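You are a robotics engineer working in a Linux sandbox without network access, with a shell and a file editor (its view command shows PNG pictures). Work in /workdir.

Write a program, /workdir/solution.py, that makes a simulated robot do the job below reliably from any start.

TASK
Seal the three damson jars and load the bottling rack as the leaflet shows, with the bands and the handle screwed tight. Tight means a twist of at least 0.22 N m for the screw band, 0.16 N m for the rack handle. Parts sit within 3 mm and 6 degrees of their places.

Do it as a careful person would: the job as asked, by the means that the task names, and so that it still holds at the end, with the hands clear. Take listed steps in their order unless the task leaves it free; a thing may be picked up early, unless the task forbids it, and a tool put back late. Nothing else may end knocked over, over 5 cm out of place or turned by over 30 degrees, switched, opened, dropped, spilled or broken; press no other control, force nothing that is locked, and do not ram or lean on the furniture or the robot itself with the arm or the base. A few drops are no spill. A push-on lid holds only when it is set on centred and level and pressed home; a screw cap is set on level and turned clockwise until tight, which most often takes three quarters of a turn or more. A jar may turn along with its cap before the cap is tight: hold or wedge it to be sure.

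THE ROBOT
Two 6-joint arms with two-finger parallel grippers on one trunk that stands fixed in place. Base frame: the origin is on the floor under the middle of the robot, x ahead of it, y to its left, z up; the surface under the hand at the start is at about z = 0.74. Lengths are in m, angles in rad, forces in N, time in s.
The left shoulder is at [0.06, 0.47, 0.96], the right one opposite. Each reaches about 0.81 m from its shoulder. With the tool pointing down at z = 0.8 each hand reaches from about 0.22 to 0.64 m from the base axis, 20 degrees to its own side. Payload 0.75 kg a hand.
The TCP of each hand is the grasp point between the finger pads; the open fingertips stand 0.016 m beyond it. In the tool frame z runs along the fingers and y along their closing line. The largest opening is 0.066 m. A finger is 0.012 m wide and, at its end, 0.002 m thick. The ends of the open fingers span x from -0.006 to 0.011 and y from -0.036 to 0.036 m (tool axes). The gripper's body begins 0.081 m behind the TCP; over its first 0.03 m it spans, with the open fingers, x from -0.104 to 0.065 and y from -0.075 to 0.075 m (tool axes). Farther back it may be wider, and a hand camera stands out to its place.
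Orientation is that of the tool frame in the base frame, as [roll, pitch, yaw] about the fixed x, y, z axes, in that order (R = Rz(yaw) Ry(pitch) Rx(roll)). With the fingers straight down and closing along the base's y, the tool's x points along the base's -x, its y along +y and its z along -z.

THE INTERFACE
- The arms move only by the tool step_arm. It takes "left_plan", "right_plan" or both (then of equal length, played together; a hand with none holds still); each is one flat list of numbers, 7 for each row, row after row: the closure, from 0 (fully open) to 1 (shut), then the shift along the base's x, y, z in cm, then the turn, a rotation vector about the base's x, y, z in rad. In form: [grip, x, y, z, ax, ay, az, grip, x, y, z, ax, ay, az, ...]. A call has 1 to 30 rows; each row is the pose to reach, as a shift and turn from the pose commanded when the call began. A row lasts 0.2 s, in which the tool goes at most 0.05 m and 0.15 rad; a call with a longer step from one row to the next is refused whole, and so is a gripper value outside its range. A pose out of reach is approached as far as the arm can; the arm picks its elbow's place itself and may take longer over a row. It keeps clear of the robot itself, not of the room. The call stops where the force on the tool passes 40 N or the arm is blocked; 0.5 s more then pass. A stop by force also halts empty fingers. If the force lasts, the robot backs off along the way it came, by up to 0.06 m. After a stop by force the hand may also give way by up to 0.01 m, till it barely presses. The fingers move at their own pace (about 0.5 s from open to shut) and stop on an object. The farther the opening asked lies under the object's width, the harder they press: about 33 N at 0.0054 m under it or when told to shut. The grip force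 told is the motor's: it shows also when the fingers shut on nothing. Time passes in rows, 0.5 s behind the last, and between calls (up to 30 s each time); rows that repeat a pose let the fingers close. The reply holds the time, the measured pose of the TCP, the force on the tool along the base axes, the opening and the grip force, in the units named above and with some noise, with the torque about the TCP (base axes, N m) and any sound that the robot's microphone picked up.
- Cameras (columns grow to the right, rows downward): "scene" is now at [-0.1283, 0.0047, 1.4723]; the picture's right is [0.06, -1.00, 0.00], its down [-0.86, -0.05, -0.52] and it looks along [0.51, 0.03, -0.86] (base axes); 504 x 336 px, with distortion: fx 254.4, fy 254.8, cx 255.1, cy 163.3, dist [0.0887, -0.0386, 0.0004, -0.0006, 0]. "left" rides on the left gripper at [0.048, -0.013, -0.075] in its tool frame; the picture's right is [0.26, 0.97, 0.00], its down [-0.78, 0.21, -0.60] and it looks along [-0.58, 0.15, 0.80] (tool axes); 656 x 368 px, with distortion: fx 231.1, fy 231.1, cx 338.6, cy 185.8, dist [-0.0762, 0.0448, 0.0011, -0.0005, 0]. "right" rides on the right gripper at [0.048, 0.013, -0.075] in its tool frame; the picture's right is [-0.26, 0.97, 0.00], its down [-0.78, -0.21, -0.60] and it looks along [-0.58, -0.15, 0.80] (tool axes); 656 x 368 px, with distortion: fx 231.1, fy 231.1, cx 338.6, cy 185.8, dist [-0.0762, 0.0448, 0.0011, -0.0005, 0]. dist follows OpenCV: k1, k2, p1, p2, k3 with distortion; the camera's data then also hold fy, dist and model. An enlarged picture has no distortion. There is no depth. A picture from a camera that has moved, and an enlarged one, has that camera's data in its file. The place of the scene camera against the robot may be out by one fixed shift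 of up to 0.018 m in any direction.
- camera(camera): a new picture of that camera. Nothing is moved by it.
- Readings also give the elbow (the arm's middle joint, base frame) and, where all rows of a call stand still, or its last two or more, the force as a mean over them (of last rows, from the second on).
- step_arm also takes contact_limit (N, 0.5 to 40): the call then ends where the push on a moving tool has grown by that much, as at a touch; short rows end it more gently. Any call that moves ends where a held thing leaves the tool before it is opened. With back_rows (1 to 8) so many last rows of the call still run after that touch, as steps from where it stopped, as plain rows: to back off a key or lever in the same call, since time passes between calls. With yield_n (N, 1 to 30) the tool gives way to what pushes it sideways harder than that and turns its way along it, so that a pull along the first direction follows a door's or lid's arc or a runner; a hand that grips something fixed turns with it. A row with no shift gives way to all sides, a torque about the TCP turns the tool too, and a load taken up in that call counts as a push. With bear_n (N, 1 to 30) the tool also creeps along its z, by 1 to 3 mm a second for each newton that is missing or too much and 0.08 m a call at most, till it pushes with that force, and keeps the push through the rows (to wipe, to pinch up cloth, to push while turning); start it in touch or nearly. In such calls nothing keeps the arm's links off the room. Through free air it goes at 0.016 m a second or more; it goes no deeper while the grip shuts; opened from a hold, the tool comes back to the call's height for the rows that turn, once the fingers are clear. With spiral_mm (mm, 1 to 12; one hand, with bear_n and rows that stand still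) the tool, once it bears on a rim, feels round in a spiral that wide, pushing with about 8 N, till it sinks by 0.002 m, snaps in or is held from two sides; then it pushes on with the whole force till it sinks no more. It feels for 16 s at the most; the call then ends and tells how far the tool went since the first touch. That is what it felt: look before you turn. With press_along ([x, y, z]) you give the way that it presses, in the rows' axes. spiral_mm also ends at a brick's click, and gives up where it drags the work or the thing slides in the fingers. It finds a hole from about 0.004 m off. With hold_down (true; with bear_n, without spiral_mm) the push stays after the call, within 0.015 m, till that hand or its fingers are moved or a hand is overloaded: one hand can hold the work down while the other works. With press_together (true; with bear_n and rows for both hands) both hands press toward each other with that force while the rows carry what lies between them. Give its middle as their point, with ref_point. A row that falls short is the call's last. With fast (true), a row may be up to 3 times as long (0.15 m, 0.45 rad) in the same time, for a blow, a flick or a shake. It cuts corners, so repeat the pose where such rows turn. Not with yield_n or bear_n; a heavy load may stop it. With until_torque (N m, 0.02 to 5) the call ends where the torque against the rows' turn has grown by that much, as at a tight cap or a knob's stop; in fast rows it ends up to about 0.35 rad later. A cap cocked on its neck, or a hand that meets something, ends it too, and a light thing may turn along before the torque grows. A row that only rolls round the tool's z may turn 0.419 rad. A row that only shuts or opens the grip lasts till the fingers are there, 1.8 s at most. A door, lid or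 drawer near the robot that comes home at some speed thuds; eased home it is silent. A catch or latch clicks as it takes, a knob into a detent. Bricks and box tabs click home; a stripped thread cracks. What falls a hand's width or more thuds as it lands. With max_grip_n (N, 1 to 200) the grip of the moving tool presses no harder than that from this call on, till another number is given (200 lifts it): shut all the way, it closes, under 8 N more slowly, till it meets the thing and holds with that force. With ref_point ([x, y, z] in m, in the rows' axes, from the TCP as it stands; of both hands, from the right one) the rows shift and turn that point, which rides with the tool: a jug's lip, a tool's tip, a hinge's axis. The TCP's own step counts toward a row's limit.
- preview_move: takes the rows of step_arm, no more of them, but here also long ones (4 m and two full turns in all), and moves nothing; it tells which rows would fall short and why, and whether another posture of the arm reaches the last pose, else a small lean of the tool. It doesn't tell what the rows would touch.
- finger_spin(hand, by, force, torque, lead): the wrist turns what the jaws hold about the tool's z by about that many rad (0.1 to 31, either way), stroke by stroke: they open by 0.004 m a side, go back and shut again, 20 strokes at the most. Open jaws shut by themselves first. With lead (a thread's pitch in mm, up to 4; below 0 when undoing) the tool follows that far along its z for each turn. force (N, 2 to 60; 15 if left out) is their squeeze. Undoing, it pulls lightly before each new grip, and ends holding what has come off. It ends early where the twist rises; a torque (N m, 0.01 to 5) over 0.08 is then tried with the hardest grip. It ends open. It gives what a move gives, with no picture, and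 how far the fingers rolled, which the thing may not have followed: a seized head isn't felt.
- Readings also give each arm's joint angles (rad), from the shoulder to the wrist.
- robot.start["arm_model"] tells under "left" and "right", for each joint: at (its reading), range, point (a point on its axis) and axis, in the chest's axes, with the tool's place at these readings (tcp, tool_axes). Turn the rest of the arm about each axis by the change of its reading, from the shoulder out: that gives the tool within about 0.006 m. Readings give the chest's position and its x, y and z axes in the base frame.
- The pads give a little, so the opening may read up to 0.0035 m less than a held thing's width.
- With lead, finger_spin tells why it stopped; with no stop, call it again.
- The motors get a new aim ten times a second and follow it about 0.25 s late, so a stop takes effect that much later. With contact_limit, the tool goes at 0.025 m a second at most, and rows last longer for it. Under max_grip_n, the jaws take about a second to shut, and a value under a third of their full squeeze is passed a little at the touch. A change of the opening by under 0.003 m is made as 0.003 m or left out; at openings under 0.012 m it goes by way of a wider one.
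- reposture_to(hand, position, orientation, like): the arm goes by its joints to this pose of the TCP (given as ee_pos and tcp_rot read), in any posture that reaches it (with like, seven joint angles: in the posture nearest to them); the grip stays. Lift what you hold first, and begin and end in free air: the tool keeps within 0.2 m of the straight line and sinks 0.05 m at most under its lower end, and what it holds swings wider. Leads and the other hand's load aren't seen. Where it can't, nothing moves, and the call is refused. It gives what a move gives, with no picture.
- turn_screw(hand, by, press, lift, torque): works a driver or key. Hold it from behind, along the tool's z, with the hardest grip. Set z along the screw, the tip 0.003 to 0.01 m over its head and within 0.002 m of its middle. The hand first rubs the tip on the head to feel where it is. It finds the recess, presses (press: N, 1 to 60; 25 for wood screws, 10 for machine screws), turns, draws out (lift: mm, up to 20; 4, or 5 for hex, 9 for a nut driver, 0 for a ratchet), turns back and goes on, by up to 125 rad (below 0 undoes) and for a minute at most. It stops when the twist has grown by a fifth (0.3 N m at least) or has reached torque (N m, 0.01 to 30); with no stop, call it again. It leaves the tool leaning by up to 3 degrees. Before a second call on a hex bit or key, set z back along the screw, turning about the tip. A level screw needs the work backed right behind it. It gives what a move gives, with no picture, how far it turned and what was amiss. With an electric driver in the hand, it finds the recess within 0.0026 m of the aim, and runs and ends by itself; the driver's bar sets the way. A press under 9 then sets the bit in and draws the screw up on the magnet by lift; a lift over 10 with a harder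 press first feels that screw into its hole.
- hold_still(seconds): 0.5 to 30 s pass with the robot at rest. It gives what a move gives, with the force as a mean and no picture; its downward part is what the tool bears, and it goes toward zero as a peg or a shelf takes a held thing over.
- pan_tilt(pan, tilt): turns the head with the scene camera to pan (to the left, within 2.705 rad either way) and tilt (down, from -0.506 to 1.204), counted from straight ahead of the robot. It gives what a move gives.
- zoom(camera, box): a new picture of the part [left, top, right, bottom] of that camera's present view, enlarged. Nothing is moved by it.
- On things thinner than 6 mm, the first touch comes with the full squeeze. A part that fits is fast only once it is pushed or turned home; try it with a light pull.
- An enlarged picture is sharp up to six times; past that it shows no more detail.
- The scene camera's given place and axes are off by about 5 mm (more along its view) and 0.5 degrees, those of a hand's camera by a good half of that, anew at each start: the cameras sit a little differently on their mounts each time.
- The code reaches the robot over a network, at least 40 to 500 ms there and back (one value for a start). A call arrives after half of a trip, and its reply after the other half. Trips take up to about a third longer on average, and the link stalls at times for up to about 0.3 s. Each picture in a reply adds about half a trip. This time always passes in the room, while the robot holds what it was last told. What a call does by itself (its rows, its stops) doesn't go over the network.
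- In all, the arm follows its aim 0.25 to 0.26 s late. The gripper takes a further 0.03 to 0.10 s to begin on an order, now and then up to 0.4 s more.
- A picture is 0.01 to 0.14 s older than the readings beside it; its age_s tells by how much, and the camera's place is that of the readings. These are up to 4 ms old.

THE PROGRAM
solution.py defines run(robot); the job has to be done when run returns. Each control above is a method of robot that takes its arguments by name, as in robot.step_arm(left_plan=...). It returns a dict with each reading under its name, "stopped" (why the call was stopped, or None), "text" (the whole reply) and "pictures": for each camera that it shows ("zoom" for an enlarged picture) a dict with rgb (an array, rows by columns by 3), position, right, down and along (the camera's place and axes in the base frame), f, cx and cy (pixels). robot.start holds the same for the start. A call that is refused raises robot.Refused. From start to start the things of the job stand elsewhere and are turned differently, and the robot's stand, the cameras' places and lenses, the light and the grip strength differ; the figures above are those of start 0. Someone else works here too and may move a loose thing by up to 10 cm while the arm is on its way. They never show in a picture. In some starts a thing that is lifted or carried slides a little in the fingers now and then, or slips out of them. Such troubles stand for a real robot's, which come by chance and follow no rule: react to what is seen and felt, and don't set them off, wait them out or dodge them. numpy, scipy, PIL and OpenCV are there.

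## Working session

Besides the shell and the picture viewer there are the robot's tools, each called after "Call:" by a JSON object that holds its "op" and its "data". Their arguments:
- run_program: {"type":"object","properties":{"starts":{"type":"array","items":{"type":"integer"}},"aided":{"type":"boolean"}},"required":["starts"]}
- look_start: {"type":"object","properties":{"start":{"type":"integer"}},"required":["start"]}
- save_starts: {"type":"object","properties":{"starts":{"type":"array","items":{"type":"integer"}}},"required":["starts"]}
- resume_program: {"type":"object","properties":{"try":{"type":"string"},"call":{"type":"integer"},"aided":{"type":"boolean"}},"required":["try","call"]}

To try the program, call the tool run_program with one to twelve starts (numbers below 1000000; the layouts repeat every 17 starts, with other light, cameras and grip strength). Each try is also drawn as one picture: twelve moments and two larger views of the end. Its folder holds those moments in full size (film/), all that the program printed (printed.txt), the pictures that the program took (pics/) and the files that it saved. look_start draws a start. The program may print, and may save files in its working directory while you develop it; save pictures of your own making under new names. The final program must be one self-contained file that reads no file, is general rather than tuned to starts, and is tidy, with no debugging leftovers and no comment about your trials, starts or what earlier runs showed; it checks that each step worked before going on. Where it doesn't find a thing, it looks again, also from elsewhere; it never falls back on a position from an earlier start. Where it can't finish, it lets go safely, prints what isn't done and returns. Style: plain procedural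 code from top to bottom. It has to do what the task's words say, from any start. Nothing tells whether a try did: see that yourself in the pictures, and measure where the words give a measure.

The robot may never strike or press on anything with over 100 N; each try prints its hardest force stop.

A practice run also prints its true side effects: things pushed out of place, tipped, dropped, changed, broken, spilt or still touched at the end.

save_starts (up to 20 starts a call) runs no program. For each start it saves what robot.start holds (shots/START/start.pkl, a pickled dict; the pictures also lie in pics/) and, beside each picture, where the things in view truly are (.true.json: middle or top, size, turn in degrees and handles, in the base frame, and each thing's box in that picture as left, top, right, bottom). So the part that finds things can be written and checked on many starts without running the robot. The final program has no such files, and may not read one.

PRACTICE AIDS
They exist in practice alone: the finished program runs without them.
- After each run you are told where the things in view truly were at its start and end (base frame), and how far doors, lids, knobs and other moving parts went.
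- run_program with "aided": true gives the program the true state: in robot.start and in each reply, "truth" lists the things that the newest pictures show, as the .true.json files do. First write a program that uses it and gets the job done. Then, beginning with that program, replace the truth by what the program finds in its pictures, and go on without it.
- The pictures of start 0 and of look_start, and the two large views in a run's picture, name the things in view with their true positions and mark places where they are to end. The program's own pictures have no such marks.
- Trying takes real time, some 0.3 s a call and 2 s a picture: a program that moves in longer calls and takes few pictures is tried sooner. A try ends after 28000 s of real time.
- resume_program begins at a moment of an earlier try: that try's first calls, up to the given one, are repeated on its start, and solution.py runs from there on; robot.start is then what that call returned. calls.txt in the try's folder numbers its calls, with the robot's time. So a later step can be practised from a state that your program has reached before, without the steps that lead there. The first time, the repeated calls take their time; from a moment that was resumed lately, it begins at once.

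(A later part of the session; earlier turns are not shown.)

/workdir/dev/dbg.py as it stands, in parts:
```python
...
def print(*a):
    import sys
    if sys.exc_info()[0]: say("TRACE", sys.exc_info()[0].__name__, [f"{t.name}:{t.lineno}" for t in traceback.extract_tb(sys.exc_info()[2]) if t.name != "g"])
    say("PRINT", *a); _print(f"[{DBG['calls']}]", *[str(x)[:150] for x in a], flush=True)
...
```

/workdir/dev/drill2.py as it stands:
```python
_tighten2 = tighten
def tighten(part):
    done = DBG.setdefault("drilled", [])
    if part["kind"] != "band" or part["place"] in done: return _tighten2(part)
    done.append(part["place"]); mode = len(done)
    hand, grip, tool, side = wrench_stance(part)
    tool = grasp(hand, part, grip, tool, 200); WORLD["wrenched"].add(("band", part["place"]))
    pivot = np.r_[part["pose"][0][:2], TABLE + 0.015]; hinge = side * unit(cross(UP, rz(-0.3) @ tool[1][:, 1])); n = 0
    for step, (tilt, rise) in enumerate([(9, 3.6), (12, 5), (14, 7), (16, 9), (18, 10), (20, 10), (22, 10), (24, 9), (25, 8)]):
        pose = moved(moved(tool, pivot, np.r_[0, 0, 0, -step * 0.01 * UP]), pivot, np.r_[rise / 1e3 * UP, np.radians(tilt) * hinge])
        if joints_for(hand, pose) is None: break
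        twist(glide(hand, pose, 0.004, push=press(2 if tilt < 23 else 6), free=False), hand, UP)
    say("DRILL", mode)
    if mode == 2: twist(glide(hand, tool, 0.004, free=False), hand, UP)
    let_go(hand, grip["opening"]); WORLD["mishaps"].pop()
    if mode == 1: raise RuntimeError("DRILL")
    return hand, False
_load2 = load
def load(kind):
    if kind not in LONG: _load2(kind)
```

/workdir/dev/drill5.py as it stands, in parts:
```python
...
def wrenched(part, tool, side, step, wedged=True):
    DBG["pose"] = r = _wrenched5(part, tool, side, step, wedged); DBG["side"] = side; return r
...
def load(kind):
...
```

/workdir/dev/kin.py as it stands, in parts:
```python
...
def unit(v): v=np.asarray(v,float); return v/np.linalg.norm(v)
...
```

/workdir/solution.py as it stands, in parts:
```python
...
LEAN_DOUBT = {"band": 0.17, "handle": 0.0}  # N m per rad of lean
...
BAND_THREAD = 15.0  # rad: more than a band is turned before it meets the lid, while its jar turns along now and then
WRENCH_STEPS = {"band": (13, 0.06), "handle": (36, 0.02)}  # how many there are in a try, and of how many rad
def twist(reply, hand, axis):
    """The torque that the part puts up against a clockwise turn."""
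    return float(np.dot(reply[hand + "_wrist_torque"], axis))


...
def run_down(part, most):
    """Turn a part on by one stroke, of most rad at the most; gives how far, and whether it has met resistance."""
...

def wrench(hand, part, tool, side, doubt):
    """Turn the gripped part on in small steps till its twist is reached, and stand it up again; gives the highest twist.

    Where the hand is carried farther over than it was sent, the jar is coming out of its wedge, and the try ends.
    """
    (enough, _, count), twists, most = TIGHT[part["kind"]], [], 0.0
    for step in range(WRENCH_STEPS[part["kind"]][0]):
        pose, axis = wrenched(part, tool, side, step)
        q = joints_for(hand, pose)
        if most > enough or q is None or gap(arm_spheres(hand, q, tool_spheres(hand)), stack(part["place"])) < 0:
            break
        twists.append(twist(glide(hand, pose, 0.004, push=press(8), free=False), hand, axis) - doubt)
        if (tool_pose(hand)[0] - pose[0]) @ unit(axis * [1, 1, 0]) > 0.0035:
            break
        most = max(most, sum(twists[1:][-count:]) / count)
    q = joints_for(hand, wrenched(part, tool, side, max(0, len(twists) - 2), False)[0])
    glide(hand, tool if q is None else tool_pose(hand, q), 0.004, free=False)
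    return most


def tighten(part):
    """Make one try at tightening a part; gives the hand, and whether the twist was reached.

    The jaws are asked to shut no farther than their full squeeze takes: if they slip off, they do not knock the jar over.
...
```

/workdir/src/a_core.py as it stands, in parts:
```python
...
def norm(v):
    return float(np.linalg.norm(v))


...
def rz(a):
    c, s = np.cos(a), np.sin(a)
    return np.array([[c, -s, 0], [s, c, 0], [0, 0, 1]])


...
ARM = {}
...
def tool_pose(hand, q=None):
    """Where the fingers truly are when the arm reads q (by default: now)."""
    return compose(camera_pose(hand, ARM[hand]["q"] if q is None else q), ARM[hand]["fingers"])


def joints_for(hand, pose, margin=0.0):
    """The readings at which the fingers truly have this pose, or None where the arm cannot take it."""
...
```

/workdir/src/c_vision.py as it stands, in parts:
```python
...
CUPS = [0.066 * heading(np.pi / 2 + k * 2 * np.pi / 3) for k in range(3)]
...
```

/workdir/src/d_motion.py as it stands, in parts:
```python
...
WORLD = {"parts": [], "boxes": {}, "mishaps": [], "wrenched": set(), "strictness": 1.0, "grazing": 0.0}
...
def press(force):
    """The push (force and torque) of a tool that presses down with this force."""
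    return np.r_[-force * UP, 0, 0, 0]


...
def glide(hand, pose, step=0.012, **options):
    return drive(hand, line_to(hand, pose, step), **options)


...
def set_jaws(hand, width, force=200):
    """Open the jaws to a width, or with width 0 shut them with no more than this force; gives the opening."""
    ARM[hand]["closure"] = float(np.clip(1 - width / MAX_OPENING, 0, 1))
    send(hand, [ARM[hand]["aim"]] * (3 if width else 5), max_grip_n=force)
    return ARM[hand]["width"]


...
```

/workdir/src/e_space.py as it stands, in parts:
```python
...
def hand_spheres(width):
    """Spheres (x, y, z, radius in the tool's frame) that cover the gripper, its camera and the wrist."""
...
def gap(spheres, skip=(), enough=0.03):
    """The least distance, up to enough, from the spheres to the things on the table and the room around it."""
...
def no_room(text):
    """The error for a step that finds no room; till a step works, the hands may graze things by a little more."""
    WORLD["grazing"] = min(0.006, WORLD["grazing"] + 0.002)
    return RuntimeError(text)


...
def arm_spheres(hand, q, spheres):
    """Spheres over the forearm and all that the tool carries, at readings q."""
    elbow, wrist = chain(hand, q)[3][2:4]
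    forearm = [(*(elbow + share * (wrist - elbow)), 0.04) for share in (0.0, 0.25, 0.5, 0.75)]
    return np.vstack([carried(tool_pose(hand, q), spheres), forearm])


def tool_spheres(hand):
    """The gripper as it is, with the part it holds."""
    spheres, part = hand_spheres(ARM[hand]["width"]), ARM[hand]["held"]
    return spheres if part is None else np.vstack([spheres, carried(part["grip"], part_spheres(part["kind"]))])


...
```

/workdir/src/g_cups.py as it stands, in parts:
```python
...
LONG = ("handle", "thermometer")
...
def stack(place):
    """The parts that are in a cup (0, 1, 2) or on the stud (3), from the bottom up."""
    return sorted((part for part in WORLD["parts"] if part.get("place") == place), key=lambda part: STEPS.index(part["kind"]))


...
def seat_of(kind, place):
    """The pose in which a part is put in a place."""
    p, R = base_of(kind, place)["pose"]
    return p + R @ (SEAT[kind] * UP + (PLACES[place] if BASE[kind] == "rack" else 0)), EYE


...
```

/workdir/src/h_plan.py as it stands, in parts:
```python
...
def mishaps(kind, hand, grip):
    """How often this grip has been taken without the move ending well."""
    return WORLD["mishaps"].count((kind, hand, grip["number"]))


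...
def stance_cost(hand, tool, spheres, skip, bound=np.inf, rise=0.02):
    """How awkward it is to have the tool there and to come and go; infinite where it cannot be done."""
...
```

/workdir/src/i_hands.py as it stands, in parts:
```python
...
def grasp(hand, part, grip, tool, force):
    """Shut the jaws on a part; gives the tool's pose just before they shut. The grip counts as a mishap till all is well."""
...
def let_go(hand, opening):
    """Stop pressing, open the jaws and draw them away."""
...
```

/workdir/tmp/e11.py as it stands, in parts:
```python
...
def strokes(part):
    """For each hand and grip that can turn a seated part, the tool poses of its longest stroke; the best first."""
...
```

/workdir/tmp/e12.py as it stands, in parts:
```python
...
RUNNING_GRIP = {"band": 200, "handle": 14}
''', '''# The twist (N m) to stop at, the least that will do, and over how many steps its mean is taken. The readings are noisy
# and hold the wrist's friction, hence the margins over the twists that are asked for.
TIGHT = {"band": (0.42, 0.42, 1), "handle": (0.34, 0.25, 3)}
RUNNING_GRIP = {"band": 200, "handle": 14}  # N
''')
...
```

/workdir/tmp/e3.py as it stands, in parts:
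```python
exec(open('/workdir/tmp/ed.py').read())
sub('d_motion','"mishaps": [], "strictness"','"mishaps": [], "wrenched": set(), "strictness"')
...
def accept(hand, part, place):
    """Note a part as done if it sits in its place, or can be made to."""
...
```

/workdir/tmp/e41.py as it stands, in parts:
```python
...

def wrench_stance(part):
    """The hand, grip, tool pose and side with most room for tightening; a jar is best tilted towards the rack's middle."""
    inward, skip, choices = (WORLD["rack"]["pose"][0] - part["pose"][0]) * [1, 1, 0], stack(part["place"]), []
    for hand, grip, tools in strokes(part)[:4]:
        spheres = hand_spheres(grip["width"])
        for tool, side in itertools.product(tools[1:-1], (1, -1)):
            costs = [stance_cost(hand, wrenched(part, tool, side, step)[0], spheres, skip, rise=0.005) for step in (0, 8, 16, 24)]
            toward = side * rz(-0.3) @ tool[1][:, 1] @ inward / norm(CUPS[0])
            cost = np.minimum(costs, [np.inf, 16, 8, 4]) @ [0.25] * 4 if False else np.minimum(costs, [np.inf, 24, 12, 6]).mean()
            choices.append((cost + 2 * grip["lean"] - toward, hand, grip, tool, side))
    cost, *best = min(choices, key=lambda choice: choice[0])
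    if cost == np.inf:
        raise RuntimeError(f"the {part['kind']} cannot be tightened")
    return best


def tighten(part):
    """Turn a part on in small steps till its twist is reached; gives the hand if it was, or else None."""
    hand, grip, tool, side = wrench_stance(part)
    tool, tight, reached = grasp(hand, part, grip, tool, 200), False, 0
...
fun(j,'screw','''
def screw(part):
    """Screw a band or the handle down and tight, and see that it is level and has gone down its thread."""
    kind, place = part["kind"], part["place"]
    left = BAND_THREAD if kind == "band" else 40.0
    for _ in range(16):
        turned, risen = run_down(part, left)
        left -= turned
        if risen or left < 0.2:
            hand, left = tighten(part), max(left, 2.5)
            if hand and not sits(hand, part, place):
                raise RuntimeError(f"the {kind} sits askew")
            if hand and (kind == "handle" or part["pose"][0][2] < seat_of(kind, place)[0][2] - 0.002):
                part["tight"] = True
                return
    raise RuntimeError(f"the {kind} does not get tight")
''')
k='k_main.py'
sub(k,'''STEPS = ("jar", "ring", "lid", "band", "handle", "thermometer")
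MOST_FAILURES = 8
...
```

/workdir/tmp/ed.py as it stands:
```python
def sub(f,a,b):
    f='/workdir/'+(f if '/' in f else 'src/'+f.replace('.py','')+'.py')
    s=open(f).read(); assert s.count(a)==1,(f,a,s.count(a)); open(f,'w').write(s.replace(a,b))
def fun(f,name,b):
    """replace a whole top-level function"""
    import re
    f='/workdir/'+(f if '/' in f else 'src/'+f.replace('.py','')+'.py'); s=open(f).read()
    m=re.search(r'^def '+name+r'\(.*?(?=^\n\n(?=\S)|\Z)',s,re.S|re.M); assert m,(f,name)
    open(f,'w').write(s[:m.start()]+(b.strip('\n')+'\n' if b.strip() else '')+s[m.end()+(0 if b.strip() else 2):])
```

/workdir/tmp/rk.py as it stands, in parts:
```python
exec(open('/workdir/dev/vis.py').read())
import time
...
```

```bash
cd /workdir && sed -n 1,125p dev/dbg.py | cut -c1-260; head -20 dev/vis.py
```

```text
# ======== DEV ONLY ========
import pickle, time, traceback, os
np.set_printoptions(precision=1, suppress=True, linewidth=200)
DBG = {"n": 0, "calls": 0, "log": [], "views": [], "truth": None, "t0": time.time(), "fits": 0, "last": {}}
_print = print
def say(*a):
    with open("debug.txt", "a") as f: _print(f"[{DBG['calls']}]", *a, file=f)
def print(*a):
    import sys
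    if sys.exc_info()[0]: say("TRACE", sys.exc_info()[0].__name__, [f"{t.name}:{t.lineno}" for t in traceback.extract_tb(sys.exc_info()[2]) if t.name != "g"])
    say("PRINT", *a); _print(f"[{DBG['calls']}]", *[str(x)[:150] for x in a], flush=True)
_order = order
def order(name, **k):
    r = _order(name, **k); DBG["calls"] += 1; DBG["last"] = r
    if r.get("truth") is not None:
        new = r["truth"]; DBG["truth"] = new + [t for t in DBG["truth"] or [] if not any(t["name"] == u["name"] and norm(np.subtract(t["centre"], u["centre"])) < 0.04 for u in new)][:40]; DBG["truth_now"] = new
        for t in r["truth"]: DBG.setdefault("all", {})[t["name"], tuple(np.round(t["centre"], 2))] = t
    DBG["log"].append(dict(n=DBG["calls"], name=name, args=k, r={a: b for a, b in r.items() if a not in ("pictures", "text", "truth")},
                           arm={h: {a: np.copy(ARM[h].get(a)) for a in ("q", "aim", "sag", "band")} for h in ARM}))
    if r.get("stopped"): say("STOPPED", name, r["stopped"])
    for key in r:
        if "sound" in key or "reach" in key or "heard" in key: say("REPLY", key, r[key])
    return r
def keep_view(view):
    if "id" not in view:
        view["id"] = len(DBG["views"])
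        DBG["views"].append(dict({k: view[k] for k in ("pose", "fx", "fy", "cx", "cy", "dist", "q", "tool") if k in view}, id=view["id"], call=DBG["calls"], truth=DBG.get("truth_now"), fits=[],
                                 jpg=cv2.imencode(".jpg", view["rgb"][..., ::-1], [1, 96, cv2.IMWRITE_JPEG_SAMPLING_FACTOR, 0x111111])[1], mask=np.packbits(view["mask"]), shape=view["mask"].shape))
    return DBG["views"][view["id"]]
_hand_view = hand_view
def hand_view(hand, points=None):
    v = _hand_view(hand, points); keep_view(v).update(hand=hand, width=ARM[hand]["width"]); return v
_align = align
def align(views, parts, spread, search=0.0, covers=(), reach=0.001, roll=0.0):
    o = dict(roll=roll); f = _align(views, parts, spread, search, covers, reach, roll)
    if DBG.get("quiet"): return f
    c = middle(*parts[0])
    keep_view(views[0])["fits"].append(dict(parts=parts, spread=spread, search=search, covers=list(covers), reach=reach, o=o, fit=f, now=[(k, moved(p, c, f["motion"])) for k, p in parts]))
    if parts[0][0] != "rack" or f["good"] < 0.6 or "table" in WORLD: say(f"  fit v{views[0]['id']} {parts[0][0]} good {f['good']:.2f} n {f['count']} motion", f["motion"] * 1e3, "at", f["centre"] * 1e3)
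    return f
_solve = solve_errors
def solve_errors(s):
    r = _solve(s)
    if len(s) % 7 == 0: say("  solve", r, WORLD["rack"]["pose"][0] * 1e3)
    return r
NAMES = {"bottling rack": "rack", "damson jar": "jar", "rubber ring": "ring", "glass lid": "lid", "screw band": "band", "rack handle": "handle", "bottling thermometer": "thermometer"}
def truth_near(kind, p):
    T = [t for t in DBG["truth"] or [] if NAMES.get(t["name"]) == kind]
    if not T: return None
    t = min(T, key=lambda t: norm(np.array(t["centre"]) - p)); return (np.array(t["centre"]) * 1e3).round(1).tolist(), t["yaw"], t["tilt"]
def finish():
    if "lens" in ARM.get("left", {}): snap("end")
    pickle.dump(dict(log=DBG["log"], views=DBG["views"], arm={h: {k: v for k, v in a.items() if k != "lens"} for h, a in ARM.items()}, world={k: v for k, v in WORLD.items() if k != "robot"}, extra=DBG.get("extra"), all=DBG.get("all")), open("log.pkl", "wb"))
    print("done", "".join(p["kind"][0].upper() if p.get("tight") else p["kind"][0] for p in WORLD["parts"][1:] if p.get("done")), "t", DBG["last"].get("t"), "real", round(time.time() - DBG["t0"]), "cpu", round(time.process_time()), "pictures", len(DBG["views"]
def snap(name):
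    arm = {h: dict(a, lens={k: (np.zeros(v.shape[:2] + (0,)) if k == "rgb" else v) for k, v in a["lens"].items() if k in ("rgb", "mask", "pose", "fx", "fy", "cx", "cy", "dist")}) for h, a in ARM.items()}
    pickle.dump((arm, {k: v for k, v in WORLD.items() if k != "robot"}, DBG["calls"]), open(f"snap_{name}.pkl", "wb")); say("snap", name)
def restore(robot):
    import base64
    arm, world, DBG["calls"] = pickle.loads(base64.b64decode(SNAP)); ARM.update(arm); WORLD.update(world, robot=robot); WORLD.setdefault("mishaps", []); take_readings(robot.start)
def guarded(f):
    def run(robot):
        try: f(robot)
        except Exception as e: print("CRASH", repr(e), [f"{t.name}:{t.lineno}" for t in traceback.extract_tb(e.__traceback__)[-5:]])
        finish()
    return run

def quietly(f):
    def g(*a, **k):
        q = DBG.get("quiet"); DBG["quiet"] = True
        try: return f(*a, **k)
        finally: DBG["quiet"] = q
    return g
_candidates = quietly(candidates)
def candidates(view, kind):
    F = _candidates(view, kind); d = keep_view(view); seen = []
    for f in F:
        if all(norm(f["centre"] - g["centre"]) > 0.025 for g in seen) and len(seen) < COUNT.get(kind, 1) + 1: seen.append(f)
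    d["fits"] += [dict(parts=[(kind, f["pose"])], now=[(kind, f["pose"])], covers=[], fit=f) for f in seen]
    say(f"  cand v{d['id']} {kind}", " ".join(f"{f['quality']:.2f}@{(f['centre'] * 1e3).round().astype(int).tolist()}" for f in seen)); return F
_inspect = inspect; _quality = quality
def inspect(part):
    best = []
    def q(views, kind, fit, covers): best.append((_quality(views, kind, fit, covers), len(best), fit, views, covers)); return best[-1][0]
    globals()["quality"] = q
    try: ok = quietly(_inspect)(part)
    finally: globals()["quality"] = _quality
    if best:
        s, _, f, views, covers = max(best)
        for v in views: keep_view(v)["fits"].append(dict(parts=[(part["kind"], f["pose"])], now=[(part["kind"], f["pose"])], covers=covers, fit=f))
        say(f"  inspect v{views[0]['id']} {part['kind']} {ok}", [round(float(b[0]), 2) for b in best], show(part))
    return ok
def show(part):
    k = part["kind"]; m = middle(k, part["pose"]); t = truth_near(k, m - WORLD.get("d", 0))
    return f"{k} {(m * 1e3).round().astype(int).tolist()} tilt {np.degrees(angle(part['pose'][1][:, 2], UP)):.0f}" + (f" err {((m - WORLD.get('d', 0)) * 1e3 - t[0]).round(1).tolist()} t{t[2]}" if t else "")
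_bearings = get_bearings
def get_bearings():
    _bearings(); t = truth_near("rack", np.zeros(3))
    if t: WORLD["d"] = np.r_[WORLD["rack"]["pose"][0][:2] - np.array(t[0][:2]) / 1e3, 0]
    say("bearings", WORLD.get("d", np.zeros(3)) * 1e3, "head", (compose(WORLD["head error"], WORLD["rack"]["pose"])[0] - WORLD["rack"]["pose"][0]) * 1e3, turn_of(WORLD["head error"][1]) * 1e3)

def wrap(name, before=None, after=None):
    f = globals()[name]
    def g(*a, **k):
        if before: before(*a, **k)
        r = f(*a, **k)
        if after: after(r, *a, **k)
        return r
    globals()[name] = g
def mark(*a, **k): DBG["snaps"] = DBG.get("snaps", 0) + 1; snap(f"{DBG['calls']}")
def truth_of(kind, p):
    T = [t for t in DBG.get("truth_now") or [] if NAMES.get(t["name"]) == kind and norm(np.array(t["centre"]) - p) < 0.06]
    t = min(T, key=lambda t: norm(np.array(t["centre"]) - p)) if T else None
    return f"{kind}:{(np.array(t['centre']) * 1e3).round().astype(int).tolist()} y{t['yaw']:.0f} t{t['tilt']}" if t else ""
def truths(part): return truth_of(part["kind"], middle(part["kind"], part["pose"])) + " " + (truth_of("jar", part["pose"][0] - 0.04 * UP) if part["kind"] in FLAT else "")
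wrap("next_move", mark, lambda r, kind: say("PLAN", show(r[0]), r[1][0], "lean", round(np.degrees(grips(r[0]["kind"])[r[1][1]]["lean"])), "w", grips(r[0]["kind"])[r[1][1]]["width"], "->", r[2] if isinstance(r[2], int) else (r[2][0] * 1e3, r[2][1][:, 2])))
wrap("grasp", None, lambda r, hand, part, grip, tool, force: say("gripped", show(part), "width", ARM[hand]["width"], "force", DBG["last"][hand + "_grasp_force"], "off", (r[0] + r[1] @ grip["pad"] - compose(facing(part["pose"], grip, r), (grip["pad"], EYE))[0])
wrap("height_over", None, lambda r, hand, seat: say("  over", (compose(tool_pose(hand), ARM[hand]["held"]["grip"])[0] - seat[0]) * 1e3))
wrap("settle", None, lambda r, hand, pose, point, slack, *a: slack[0] < 0.001 and say("  settled %.1f" % r, (compose(tool_pose(hand), (point, EYE))[0] - compose(pose, (point, EYE))[0]) * 1e3))
wrap("sits", None, lambda r, hand, part, place: say("SITS", r, part["kind"], (part["pose"][0] - seat_of(part["kind"], place)[0]) * 1e3, "tilt %.1f" % np.degrees(angle(part["pose"][1][:, 2], UP)), truths(part)))
wrap("twist", None, lambda r, reply, hand, axis: say("  twist %.2f" % r, "roll lag %.0f" % ((ARM[hand]["aim"] - ARM[hand]["q"])[5] * 1e3), "z %.1f" % (tool_pose(hand)[0][2] * 1e3), "w", ARM[hand]["width"], *[truth_of(k, tool_pose(hand)[0] - dz * UP) for k, dz 
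wrap("strokes", mark, lambda r, part: say("STROKE", r[0][0], round(np.degrees(r[0][1]["lean"])), round(np.degrees(STROKE_STEP * (len(r[0][2]) - 1)))))
wrap("wrench_stance", None, lambda r, part: say("WRENCH", r[0], round(np.degrees(r[1]["lean"])), "toward %.2f" % (r[3] * rz(-0.3) @ r[2][1][:, 1] @ ((WORLD["rack"]["pose"][0] - part["pose"][0]) * [1, 1, 0]) / 0.0662)))
import sys,pickle,glob,os
for f in sorted(glob.glob('/workdir/src/[a-y]_*.py')): exec(compile(open(f).read(),f,'exec'))
np.set_printoptions(precision=2,suppress=True,linewidth=200)
def overlay(view,parts,k=2,crop=True,covers=(),gamma=1.0,pad=25):
    im=cv2.resize(view['rgb'],None,fx=k,fy=k,interpolation=cv2.INTER_CUBIC); A=[]
    if gamma!=1: im=((im/255.)**gamma*255).astype(np.uint8)
    for i,(kind,pose) in enumerate(parts):
        P,p,n=seen_edges(view,kind,pose,covers); ok=in_view(view,p); A+=list(p[ok])
        for q,o in zip(p,ok): cv2.circle(im,(int((q[0]+.5)*k),int((q[1]+.5)*k)),1,[(0,255,255),(255,255,0),(255,0,255),(0,255,0)][i%4] if o else (90,90,255),-1)
    if crop and A:
        A=np.array(A); a=np.maximum(0,(A.min(0)-pad)*k).astype(int); b=((A.max(0)+pad)*k).astype(int); im=im[a[1]:b[1],a[0]:b[0]]
    return im
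def sheet(ims,out='/workdir/tmp/a.png',cols=3,size=None,labels=None):
    if size: ims=[cv2.resize(i,None,fx=min(size[0]/i.shape[1],size[1]/i.shape[0]),fy=min(size[0]/i.shape[1],size[1]/i.shape[0]),interpolation=cv2.INTER_AREA) for i in ims]
    w=max(i.shape[1] for i in ims);h=max(i.shape[0] for i in ims)
    W=np.zeros((h*((len(ims)+cols-1)//cols),w*cols,3),np.uint8)
    for j,im in enumerate(ims):
        W[(j//cols)*h:(j//cols)*h+im.shape[0],(j%cols)*w:(j%cols)*w+im.shape[1]]=im
        if labels: cv2.putText(W,str(labels[j]),((j%cols)*w+3,(j//cols)*h+14),0,0.5,(255,255,255),3); cv2.putText(W,str(labels[j]),((j%cols)*w+3,(j//cols)*h+14),0,0.5,(0,0,160),1)
    cv2.imwrite(out,W[...,::-1])
```

```bash
cd /workdir && cat > tmp/ws.py <<'E'
# ws.py : for dev runs' end states, the best wrench stance of each side at each band
exec(open('/workdir/dev/vis.py').read())
import re
seen=set()
for d in sorted(glob.glob('/workdir/runs/0[45]*/snap_end.pkl'),reverse=True):
    st=int(re.search(r'start(\d+)',d).group(1))
    arm,world,_=pickle.load(open(d,'rb'))
    bands=[p for p in world['parts'] if p['kind']=='band' and p.get('done')]
    if st%17 in seen or len(bands)<3 and st!=220: continue
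    if st==220: arm,world,_=pickle.load(open(sorted(glob.glob(d.replace('end','14*')))[0],'rb'))
    seen.add(st%17); ARM.update(arm); WORLD.update(world); WORLD['mishaps']=[]; WORLD['grazing']=0
    WORLD['parts']=[p for p in WORLD['parts'] if p['kind'] not in LONG]
    out=[]
    for part in [p for p in WORLD['parts'] if p['kind']=='band' and p.get('done')]:
        inward, skip, ch = (WORLD["rack"]["pose"][0] - part["pose"][0]) * [1, 1, 0], stack(part["place"]), {1:[],-1:[]}
        for hand, grip, tools in strokes(part)[:4]:
            spheres = hand_spheres(grip["width"])
            for tool, side in itertools.product(tools[1:-1], (1, -1)):
                toward = side * rz(-0.3) @ tool[1][:, 1] @ inward / norm(CUPS[0])
                if toward<0: continue
                costs = [stance_cost(hand, wrenched(part, tool, side, step)[0], spheres, skip, rise=0.005) for step in np.arange(4)*4]
                cost = np.minimum(costs, [np.inf, 24, 12, 6]).mean()
                ch[side].append((cost + 2 * grip["lean"] - toward, hand[0], round(np.degrees(grip['lean'])), toward))
        out.append(' '.join('%+d:%.1f %s%d %.1f'%(s,*min(ch[s])) if ch[s] else 'none' for s in (1,-1)))
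    print(st,' | '.join(out),flush=True)
E
time python3 tmp/ws.py
```

```text
221 +1:-0.4 l0 1.0 -1:-0.4 l0 1.0 | +1:-0.4 l0 1.0 -1:-0.2 l0 0.8 | +1:-0.3 l0 0.9 -1:-0.4 l0 1.0
220 +1:-0.5 l0 1.0 -1:-0.6 l0 1.0 | +1:-0.6 l0 1.0 -1:-0.2 l0 0.8 | +1:-0.5 l0 1.0 -1:-0.6 l0 1.0
14 +1:0.2 l0 0.8 -1:0.2 l0 0.6 | none -1:0.5 l24 0.9 | +1:0.4 l24 1.0 -1:1.3 l24 0.3
10 +1:-0.6 l0 1.0 -1:-0.2 l0 0.8 | +1:-0.5 l0 1.0 -1:-0.6 l0 1.0 | +1:-0.6 l0 1.0 -1:-0.6 l0 1.0
9 +1:1.6 r35 0.9 -1:0.6 l24 1.0 | +1:0.7 l0 0.7 -1:0.3 l0 0.5 | +1:0.7 r12 0.4 -1:0.9 r12 0.2
3 +1:0.0 l12 1.0 -1:0.9 l12 0.1 | +1:0.2 l0 0.9 -1:0.0 l0 0.7 | none -1:0.5 l24 1.0
8 +1:0.3 l0 0.7 -1:-0.1 r12 1.0 | +1:-0.3 r0 1.0 -1:-0.3 r0 1.0 | +1:-0.4 r0 1.0 -1:0.4 r12 0.7
4 +1:-0.6 l0 1.0 -1:-0.3 l0 0.8 | +1:-0.6 l0 1.0 -1:-0.6 l0 1.0 | +1:-0.4 l0 1.0 -1:-0.6 l0 1.0
1 +1:0.2 r0 0.6 -1:0.3 r0 0.8 | +1:0.5 r24 1.0 -1:1.2 l35 0.9 | +1:1.0 l12 0.2 -1:0.4 r24 1.0
200 +1:-0.4 r0 1.0 -1:-0.4 r0 1.0 | +1:-0.5 r0 1.0 -1:-0.2 r0 0.8 | +1:-0.4 r0 1.0 -1:-0.4 r0 1.0
199 +1:-0.4 r0 1.0 -1:-0.6 r0 1.0 | +1:-0.6 r0 1.0 -1:-0.3 r0 0.9 | +1:-0.5 r0 1.0 -1:-0.5 r0 1.0
193 +1:-0.4 l0 1.0 -1:-0.2 l0 0.8 | +1:0.6 l12 0.4 -1:-0.3 l0 0.9 | +1:-0.4 l0 1.0 -1:-0.4 l0 1.0
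189 +1:-0.5 l0 1.0 -1:-0.4 l0 1.0 | +1:-0.5 l0 1.0 -1:-0.4 l0 1.0 | +1:-0.2 l0 0.8 -1:-0.5 l0 1.0
202 +1:-0.5 l0 1.0 -1:-0.6 l0 1.0 | +1:-0.5 l0 1.0 -1:-0.6 l0 1.0 | +1:-0.6 l0 1.0 -1:-0.2 l0 0.8
198 +1:-0.5 l0 1.0 -1:-0.6 l0 1.0 | +1:-0.6 l0 1.0 -1:-0.2 l0 0.8 | +1:-0.5 l0 1.0 -1:-0.6 l0 1.0
194 +1:-0.5 l0 1.0 -1:-0.4 l0 1.0 | +1:-0.0 l0 0.9 -1:-0.5 l0 1.0 | +1:-0.5 l0 1.0 -1:-0.4 l0 1.0
192 +1:-0.5 l0 1.0 -1:-0.6 l0 1.0 | +1:-0.6 l0 1.0 -1:-0.1 l0 0.7 | +1:-0.5 l0 1.0 -1:-0.5 l0 1.0
real	1m37.087s
user	1m35.828s
sys	0m0.148s
```

```bash
cd /workdir && python3 - <<'E'
exec(open('/workdir/tmp/ed.py').read())
sub('j_steps', '''# The twist (N m) to stop at, the least that will do, and over how many steps its mean is taken. The readings are noisy
# and hold the wrist's friction, the more so for a tool that leans; hence the margins over the twists that are asked for.
TIGHT = {"band": (0.35, 0.35, 1), "handle": (0.34, 0.25, 3)}
''', '''# The twist (N m) to stop at, the least that will do if it is felt three times, and over how many steps a twist is taken.
# The readings are noisy and hold the wrist's friction, the more so for a tool that leans; hence the wide margins.
TIGHT = {"band": (0.35, 0.29, 1), "handle": (0.34, 0.245, 3)}
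''')
fun('j_steps','wrench_stance','''def wrench_stance(part):
    """The hand, grip, tool pose and side with most room for tightening.

    A jar is best tilted towards the rack's middle, and towards the jaw at +y: else its band tends to roll off the pads.
    """
    inward, skip, choices = (WORLD["rack"]["pose"][0] - part["pose"][0]) * [1, 1, 0], stack(part["place"]), []
    for hand, grip, tools in strokes(part)[:4]:
        spheres = hand_spheres(grip["width"])
        for tool, side in itertools.product(tools[1:-1], (1, -1)):
            steps = np.arange(4) * min(8, WRENCH_STEPS[part["kind"]][0] // 3)
            costs = [stance_cost(hand, wrenched(part, tool, side, step)[0], spheres, skip, rise=0.005) for step in steps]
            toward = side * rz(-0.3) @ tool[1][:, 1] @ inward / norm(CUPS[0])
            cost = np.minimum(costs, [np.inf, 24, 12, 6]).mean() + 0.8 * (side < 0)
            choices.append((cost + 2 * grip["lean"] - toward + mishaps(part["kind"], hand, grip), hand, grip, tool, side))
    cost, *best = min(choices, key=lambda choice: choice[0])
    if cost == np.inf:
        raise no_room(f"the {part['kind']} cannot be tightened")
    return best
''')
fun('j_steps','wrench','''def wrench(hand, part, tool, side, doubt):
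    """Turn the gripped part on in small steps till its twist is reached, and stand it up again; gives the twists felt.

    The try ends early where the hand is carried farther over than it was sent, as by a jar that is coming out of its
    wedge, or where it strays along the pads, as from a band that is rolling out of them.
    """
    (enough, _, count), readings, twists, strays = TIGHT[part["kind"]], [], [0.0], []
    for step in range(WRENCH_STEPS[part["kind"]][0]):
        pose, axis = wrenched(part, tool, side, step)
        q = joints_for(hand, pose)
        if twists[-1] > enough or q is None or gap(arm_spheres(hand, q, tool_spheres(hand)), stack(part["place"])) < 0:
            break
        readings.append(twist(glide(hand, pose, 0.004, push=press(8), free=False), hand, axis) - doubt)
        strays.append(tool_pose(hand)[0] - pose[0])
        if strays[-1] @ unit(axis * [1, 1, 0]) > 0.0035:
            break
        twists.append(sum(readings[1:][-count:]) / count)
        if part["kind"] == "band" and abs((strays[-1] - strays[0]) @ pose[1][:, 0]) > 0.0048:
            break
    q = joints_for(hand, wrenched(part, tool, side, max(0, len(readings) - 2), False)[0])
    glide(hand, tool if q is None else tool_pose(hand, q), 0.004, free=False)
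    return twists
''')
fun('j_steps','tighten','''def tighten(part):
    """Make one try at tightening a part; gives the hand and the twists felt.

    The jaws are asked to shut no farther than their full squeeze takes: if they slip off, they do not knock the jar over.
    """
    kind, (hand, grip, tool, side) = part["kind"], wrench_stance(part)
    tool = grasp(hand, part, grip, tool, 200)
    if kind == "band":
        WORLD["wrenched"].add((kind, part["place"]))
        set_jaws(hand, grip["width"] - 0.008)
    try:
        twists = wrench(hand, part, tool, side, LEAN_DOUBT[kind] * grip["lean"])
    except RuntimeError:
        set_jaws(hand, grip["opening"])
        raise
    let_go(hand, grip["opening"])
    WORLD["mishaps"].pop()
    return hand, twists
''')
fun('j_steps','screw','''def screw(part):
    """Screw a band or the handle down and tight, and see that it is level and has gone down its thread."""
    kind, place, highest = part["kind"], part["place"], []
    left = BAND_THREAD if kind == "band" else 40.0
    for _ in range(16):
        turned, resists = run_down(part, left)
        left -= turned
        if resists or left < 0.2:
            (hand, twists), left = tighten(part), max(left, 2.5)
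            if not accept(hand, part, place):
                raise RuntimeError(f"the {kind} sits askew")
            down = kind == "handle" or part["pose"][0][2] < seat_of(kind, place)[0][2] - 0.002
            highest = sorted(highest + twists)[-3:] if down else []
            if down and (highest[-1] > TIGHT[kind][0] or sum(highest) / 3 > TIGHT[kind][1]):
                part.update(tight=True, twist=highest[-1])
                return
    raise RuntimeError(f"the {kind} does not get tight")
''')
E
sed -n 125,140p dev/dbg.py | cut -c1-250; cat src/c_vision.py | sed -n 1,130p
```

```text
wrap("wrench_stance", None, lambda r, part: say("WRENCH", r[0], round(np.degrees(r[1]["lean"])), "toward %.2f" % (r[3] * rz(-0.3) @ r[2][1][:, 1] @ ((WORLD["rack"]["pose"][0] - part["pose"][0]) * [1, 1, 0]) / 0.0662)))
wrap("shows", None, lambda r, view, kind, place: say("SHOWS", r, kind, place, "v", view.get("id")))
wrap("gone", None, lambda r, view, part: r and say("GONE", show(part)))
wrap("close_in", None, lambda r, *a: r > 2.5 and say("  closed in %.1f" % r))
wrap("run_down", None, lambda r, part, most: say("RAN", round(np.degrees(r[0])), r[1]))
wrap("tighten", None, lambda r, part: say("TIGHT", r[0] if r[1] else None))
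wrap("straighten", lambda band, place: say("STRAIGHTEN", place, (band["pose"][0] - seat_of("band", place)[0]) * 1e3, np.degrees(band["pose"][1][:, 2]), truths(band)), lambda r, band, place: say("STRAIGHTENED", r))
wrap("draw_in", lambda hand: ARM[hand]["weight"] > 1 and say("  load %.1f" % (1e3 * shoulder_load(hand, ARM[hand]["q"], ARM[hand]["weight"]))), lambda r, hand: r and say("DRAWN IN", tool_pose(hand)[0] * 1e3, truth_of("jar", tool_pose(hand)[0] - 0.06 
wrap("centre_ring", lambda *a: (mark(), say("CENTRE RING")))
wrap("survey", lambda wary: say("SURVEY", wary), lambda r, wary: say("surveyed, missing", {k: missing(k) for k in COUNT if missing(k)}))
wrap("search_table", None, lambda r, wary: say("searched, missing", {k: missing(k) for k in COUNT if missing(k)}))
if os.path.exists("debug.txt"): os.remove("debug.txt")
# ---------------------------------------------------------------- the parts' shapes

def tube(r_out, z0, z1, edges="tbw", r_in=0.0, x=0.0, y=0.0):
    """A tube or cylinder, sizes in mm. Edges that show: t(op) and b(ottom) rims, T and B inner rims, w(all).

    A g among them marks glass, which hides only glass.
    """
    return (x / 1e3, y / 1e3, r_in / 1e3, r_out / 1e3, z0 / 1e3, z1 / 1e3, edges)


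CUPS = [0.066 * heading(np.pi / 2 + k * 2 * np.pi / 3) for k in range(3)]
SHAPE = {
    "rack": [tube(104.6, 0, 4, "t"), tube(13.8, 4, 20, "tw"), tube(3, 20, 34.2, "tw")]
    + [tube(34.45, 4, 26, "tTw", 31.5, 1e3 * c[0], 1e3 * c[1]) for c in CUPS],
    "jar": [tube(30, 0, 64, "bwg"), tube(26, 64, 84, "g"), tube(20.2, 84, 92, "g"), tube(27.3, 3, 63, "w"),
            tube(23, 63, 81, "")],
    "ring": [tube(26, 0, 2.4, "tbTBw", 21)],
    "lid": [tube(26, 0, 9.2)],
    "band": [tube(29.6, 0, 3.6, "bB", 28), tube(29.35, 3.6, 22.9, "tw", 28), tube(28.4, 21.6, 23.7, "TB", 20)],
    "handle": [tube(14, 0, 4, "tbBw", 3.3), tube(8, 4, 95.4, "w"), tube(16.95, 95.4, 134.7, "tbTw", 4.1)],
    "thermometer": [tube(0.3, 0, 2, "b"), tube(1.3, 2, 4, ""), tube(2.9, 4, 85.4, "w"), tube(20.8, 85.4, 98)],
}
# Between the fingers, a band's wall mirrors them and loses its colour; there it is known by all of its edges instead.
SHAPE["held band"] = SHAPE["band"][:2] + [tube(28.4, 21.6, 23.7, "tTB", 20)]
# Arcs that show on a jar's glass top: radius, height, from and to which angle off the viewer, darker inside (1) or out.
JAR_ARCS = [(20.0, 84.3, 0, 50, -1), (23.2, 80.7, 0, 150, 1), (26.7, 78.0, 0, 90, 1), (26.4, 80.4, 0, 30, -1),
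            (25.9, 83.9, 30, 180, 1), (20.0, 91.9, 70, 180, 1), (20.6, 84.0, 135, 180, 1), (29.3, 65.3, 60, 115, 1)]
HEIGHT = {kind: max(t[5] for t in tubes) for kind, tubes in SHAPE.items()}
RADIUS = {kind: max(t[3] for t in tubes) for kind, tubes in SHAPE.items()}
SIZE = {kind: np.hypot(HEIGHT[kind], RADIUS[kind]) for kind in SHAPE}
# Parts that stand out by their colour are found by their outline in this mix of the log red, green and blue.
TINT = {"ring": np.array([1.0, -1.0, 0.0]), "band": np.array([0.4, 0.6, -1.0]), "jar": np.array([-0.5, -0.4, -0.3])}


def middle(kind, pose):
    return pose[0] + pose[1][:, 2] * HEIGHT[kind] / 2


def opaque(kind):
    return [t for t in SHAPE[kind] if "g" not in t[6]]


def hidden(eye, points, tubes, slack=0.0003):
    """Which of the points lie behind one of the tubes, seen from eye (all in the tubes' frame)."""
    ray, out = points - eye, np.zeros(len(points), bool)
    a = ray[:, 0] ** 2 + ray[:, 1] ** 2 + 1e-18
    dz = np.where(np.abs(ray[:, 2]) < 1e-9, 1e-9, ray[:, 2])
    for x, y, r_in, r_out, z0, z1, _ in tubes:
        ox, oy = eye[0] - x, eye[1] - y
        b, c = ray[:, 0] * ox + ray[:, 1] * oy, ox * ox + oy * oy
        t0, t1 = (z0 + slack - eye[2]) / dz, (z1 - slack - eye[2]) / dz
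        square = b * b - a * (c - (r_out - slack) ** 2)
        root = np.sqrt(np.maximum(square, 0))
        enter = np.maximum(np.maximum(np.minimum(t0, t1), 0), (-b - root) / a)
        leave = np.minimum(np.minimum(np.maximum(t0, t1), 1), (-b + root) / a)
        hit = (square > 0) & (enter < leave)
        if r_in > 0:
            square = b * b - a * (c - (r_in + slack) ** 2)
            root = np.sqrt(np.maximum(square, 0))
            hit &= ~((square > 0) & ((-b - root) / a <= enter) & ((-b + root) / a >= leave))
        out |= hit
    return out


def outline(kind, pose, eye, step):
    """Points on the part's visible edges, a step apart, with their tangents and outward directions."""
    eye, layers = pose[1].T @ (eye - pose[0]), {}
    for x, y, r_in, r_out, z0, z1, edges in SHAPE[kind]:
        found = layers.setdefault("g" in edges, [np.zeros((0, 9))])
        for mark, r, z, cap, wall in (("t", r_out, z1, 1, 1), ("b", r_out, z0, -1, 1),
                                      ("T", r_in, z1, 1, -1), ("B", r_in, z0, -1, -1)):
            if mark in edges:
                a = np.linspace(0, 2 * np.pi, max(8, int(2 * np.pi * r / step)), endpoint=False)
                radial = np.stack([np.cos(a), np.sin(a), 0 * a], 1)
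                P = [x, y, z] + r * radial
                rim = np.hstack([P, radial[:, [1, 0, 2]] * [-1, 1, 0], wall * radial + cap * UP])
                if kind in TINT:
                    rim = rim[cap * (eye[2] - z) * wall * ((eye - P) * radial).sum(1) < 0]
                found.append(rim)
        off = np.hypot(eye[0] - x, eye[1] - y)
        if "w" in edges and off > r_out:
            n = max(1, int((z1 - z0) / step))
            heights = np.outer(z0 + (z1 - z0) * (np.arange(n) + 0.5) / n, UP)
            for sign in (-1, 1):
                radial = heading(np.arctan2(eye[1] - y, eye[0] - x) + sign * np.arccos(r_out / off))
                found.append(np.hstack([[x, y, 0] + r_out * radial + heights, np.tile(np.r_[UP, radial], (n, 1))]))
    layers = {glass: np.vstack(found) for glass, found in layers.items()}
    found = [P[~hidden(eye, P[:, :3], SHAPE[kind] if glass else opaque(kind))] for glass, P in layers.items()]
    for r, z, start, end, sign in JAR_ARCS if kind == "jar" else ():
        a = np.arange(np.radians(start), np.radians(end), 700 * step / r) + 350 * step / r
        a = np.arctan2(eye[1], eye[0]) + np.r_[a, -a]
        radial = np.stack([np.cos(a), np.sin(a), 0 * a], 1)
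        found.append(np.hstack([(r * radial + z * UP) / 1e3, radial[:, [1, 0, 2]] * [-1, 1, 0], sign * radial]))
    found = np.vstack(found)
    return pose[0] + found[:, :3] @ pose[1].T, found[:, 3:6] @ pose[1].T, found[:, 6:] @ pose[1].T


# ---------------------------------------------------------------- pictures

def project(view, points):
    X = (np.asarray(points) - view["pose"][0]) @ view["pose"][1]
    depth = np.maximum(X[..., 2], 1e-3)
    x, y = X[..., 0] / depth, X[..., 1] / depth
    if view["dist"] is not None:
        k1, k2, p1, p2, k3 = view["dist"]
        r2 = np.minimum(x * x + y * y, 4.0)
        k = 1 + r2 * (k1 + r2 * (k2 + r2 * k3))
        x, y = x * k + 2 * p1 * x * y + p2 * (r2 + 2 * x * x), y * k + p1 * (r2 + 2 * y * y) + 2 * p2 * x * y
    return np.stack([view["cx"] + view["fx"] * x, view["cy"] + view["fy"] * y], -1)


def read_view(picture):
    """A picture with its camera's data as read; "log" is its smoothed logarithm, "mask" what is not to be used."""
    u, _, vt = np.linalg.svd(np.stack([picture["right"], picture["down"], picture["along"]], 1))
    rgb = np.asarray(picture["rgb"])
    return {"rgb": rgb, "log": cv2.GaussianBlur(np.log(rgb.astype(np.float32) + 20), (0, 0), 0.8),
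            "pose": (np.array(picture["position"], float), u @ vt), "mask": np.zeros(rgb.shape[:2], bool),
            "fx": picture["f"], "fy": picture.get("fy", picture["f"]), "cx": picture["cx"], "cy": picture["cy"],
            "dist": picture.get("dist")}


def in_view(view, pixels, border=3):
    rows, cols = view["mask"].shape
    u, v = pixels[..., 0], pixels[..., 1]
    inside = (u > border) & (u < cols - 1 - border) & (v > border) & (v < rows - 1 - border)
    inside[inside] = ~view["mask"][v[inside].astype(int), u[inside].astype(int)]
    return inside


def pixel_size(view, point):
```

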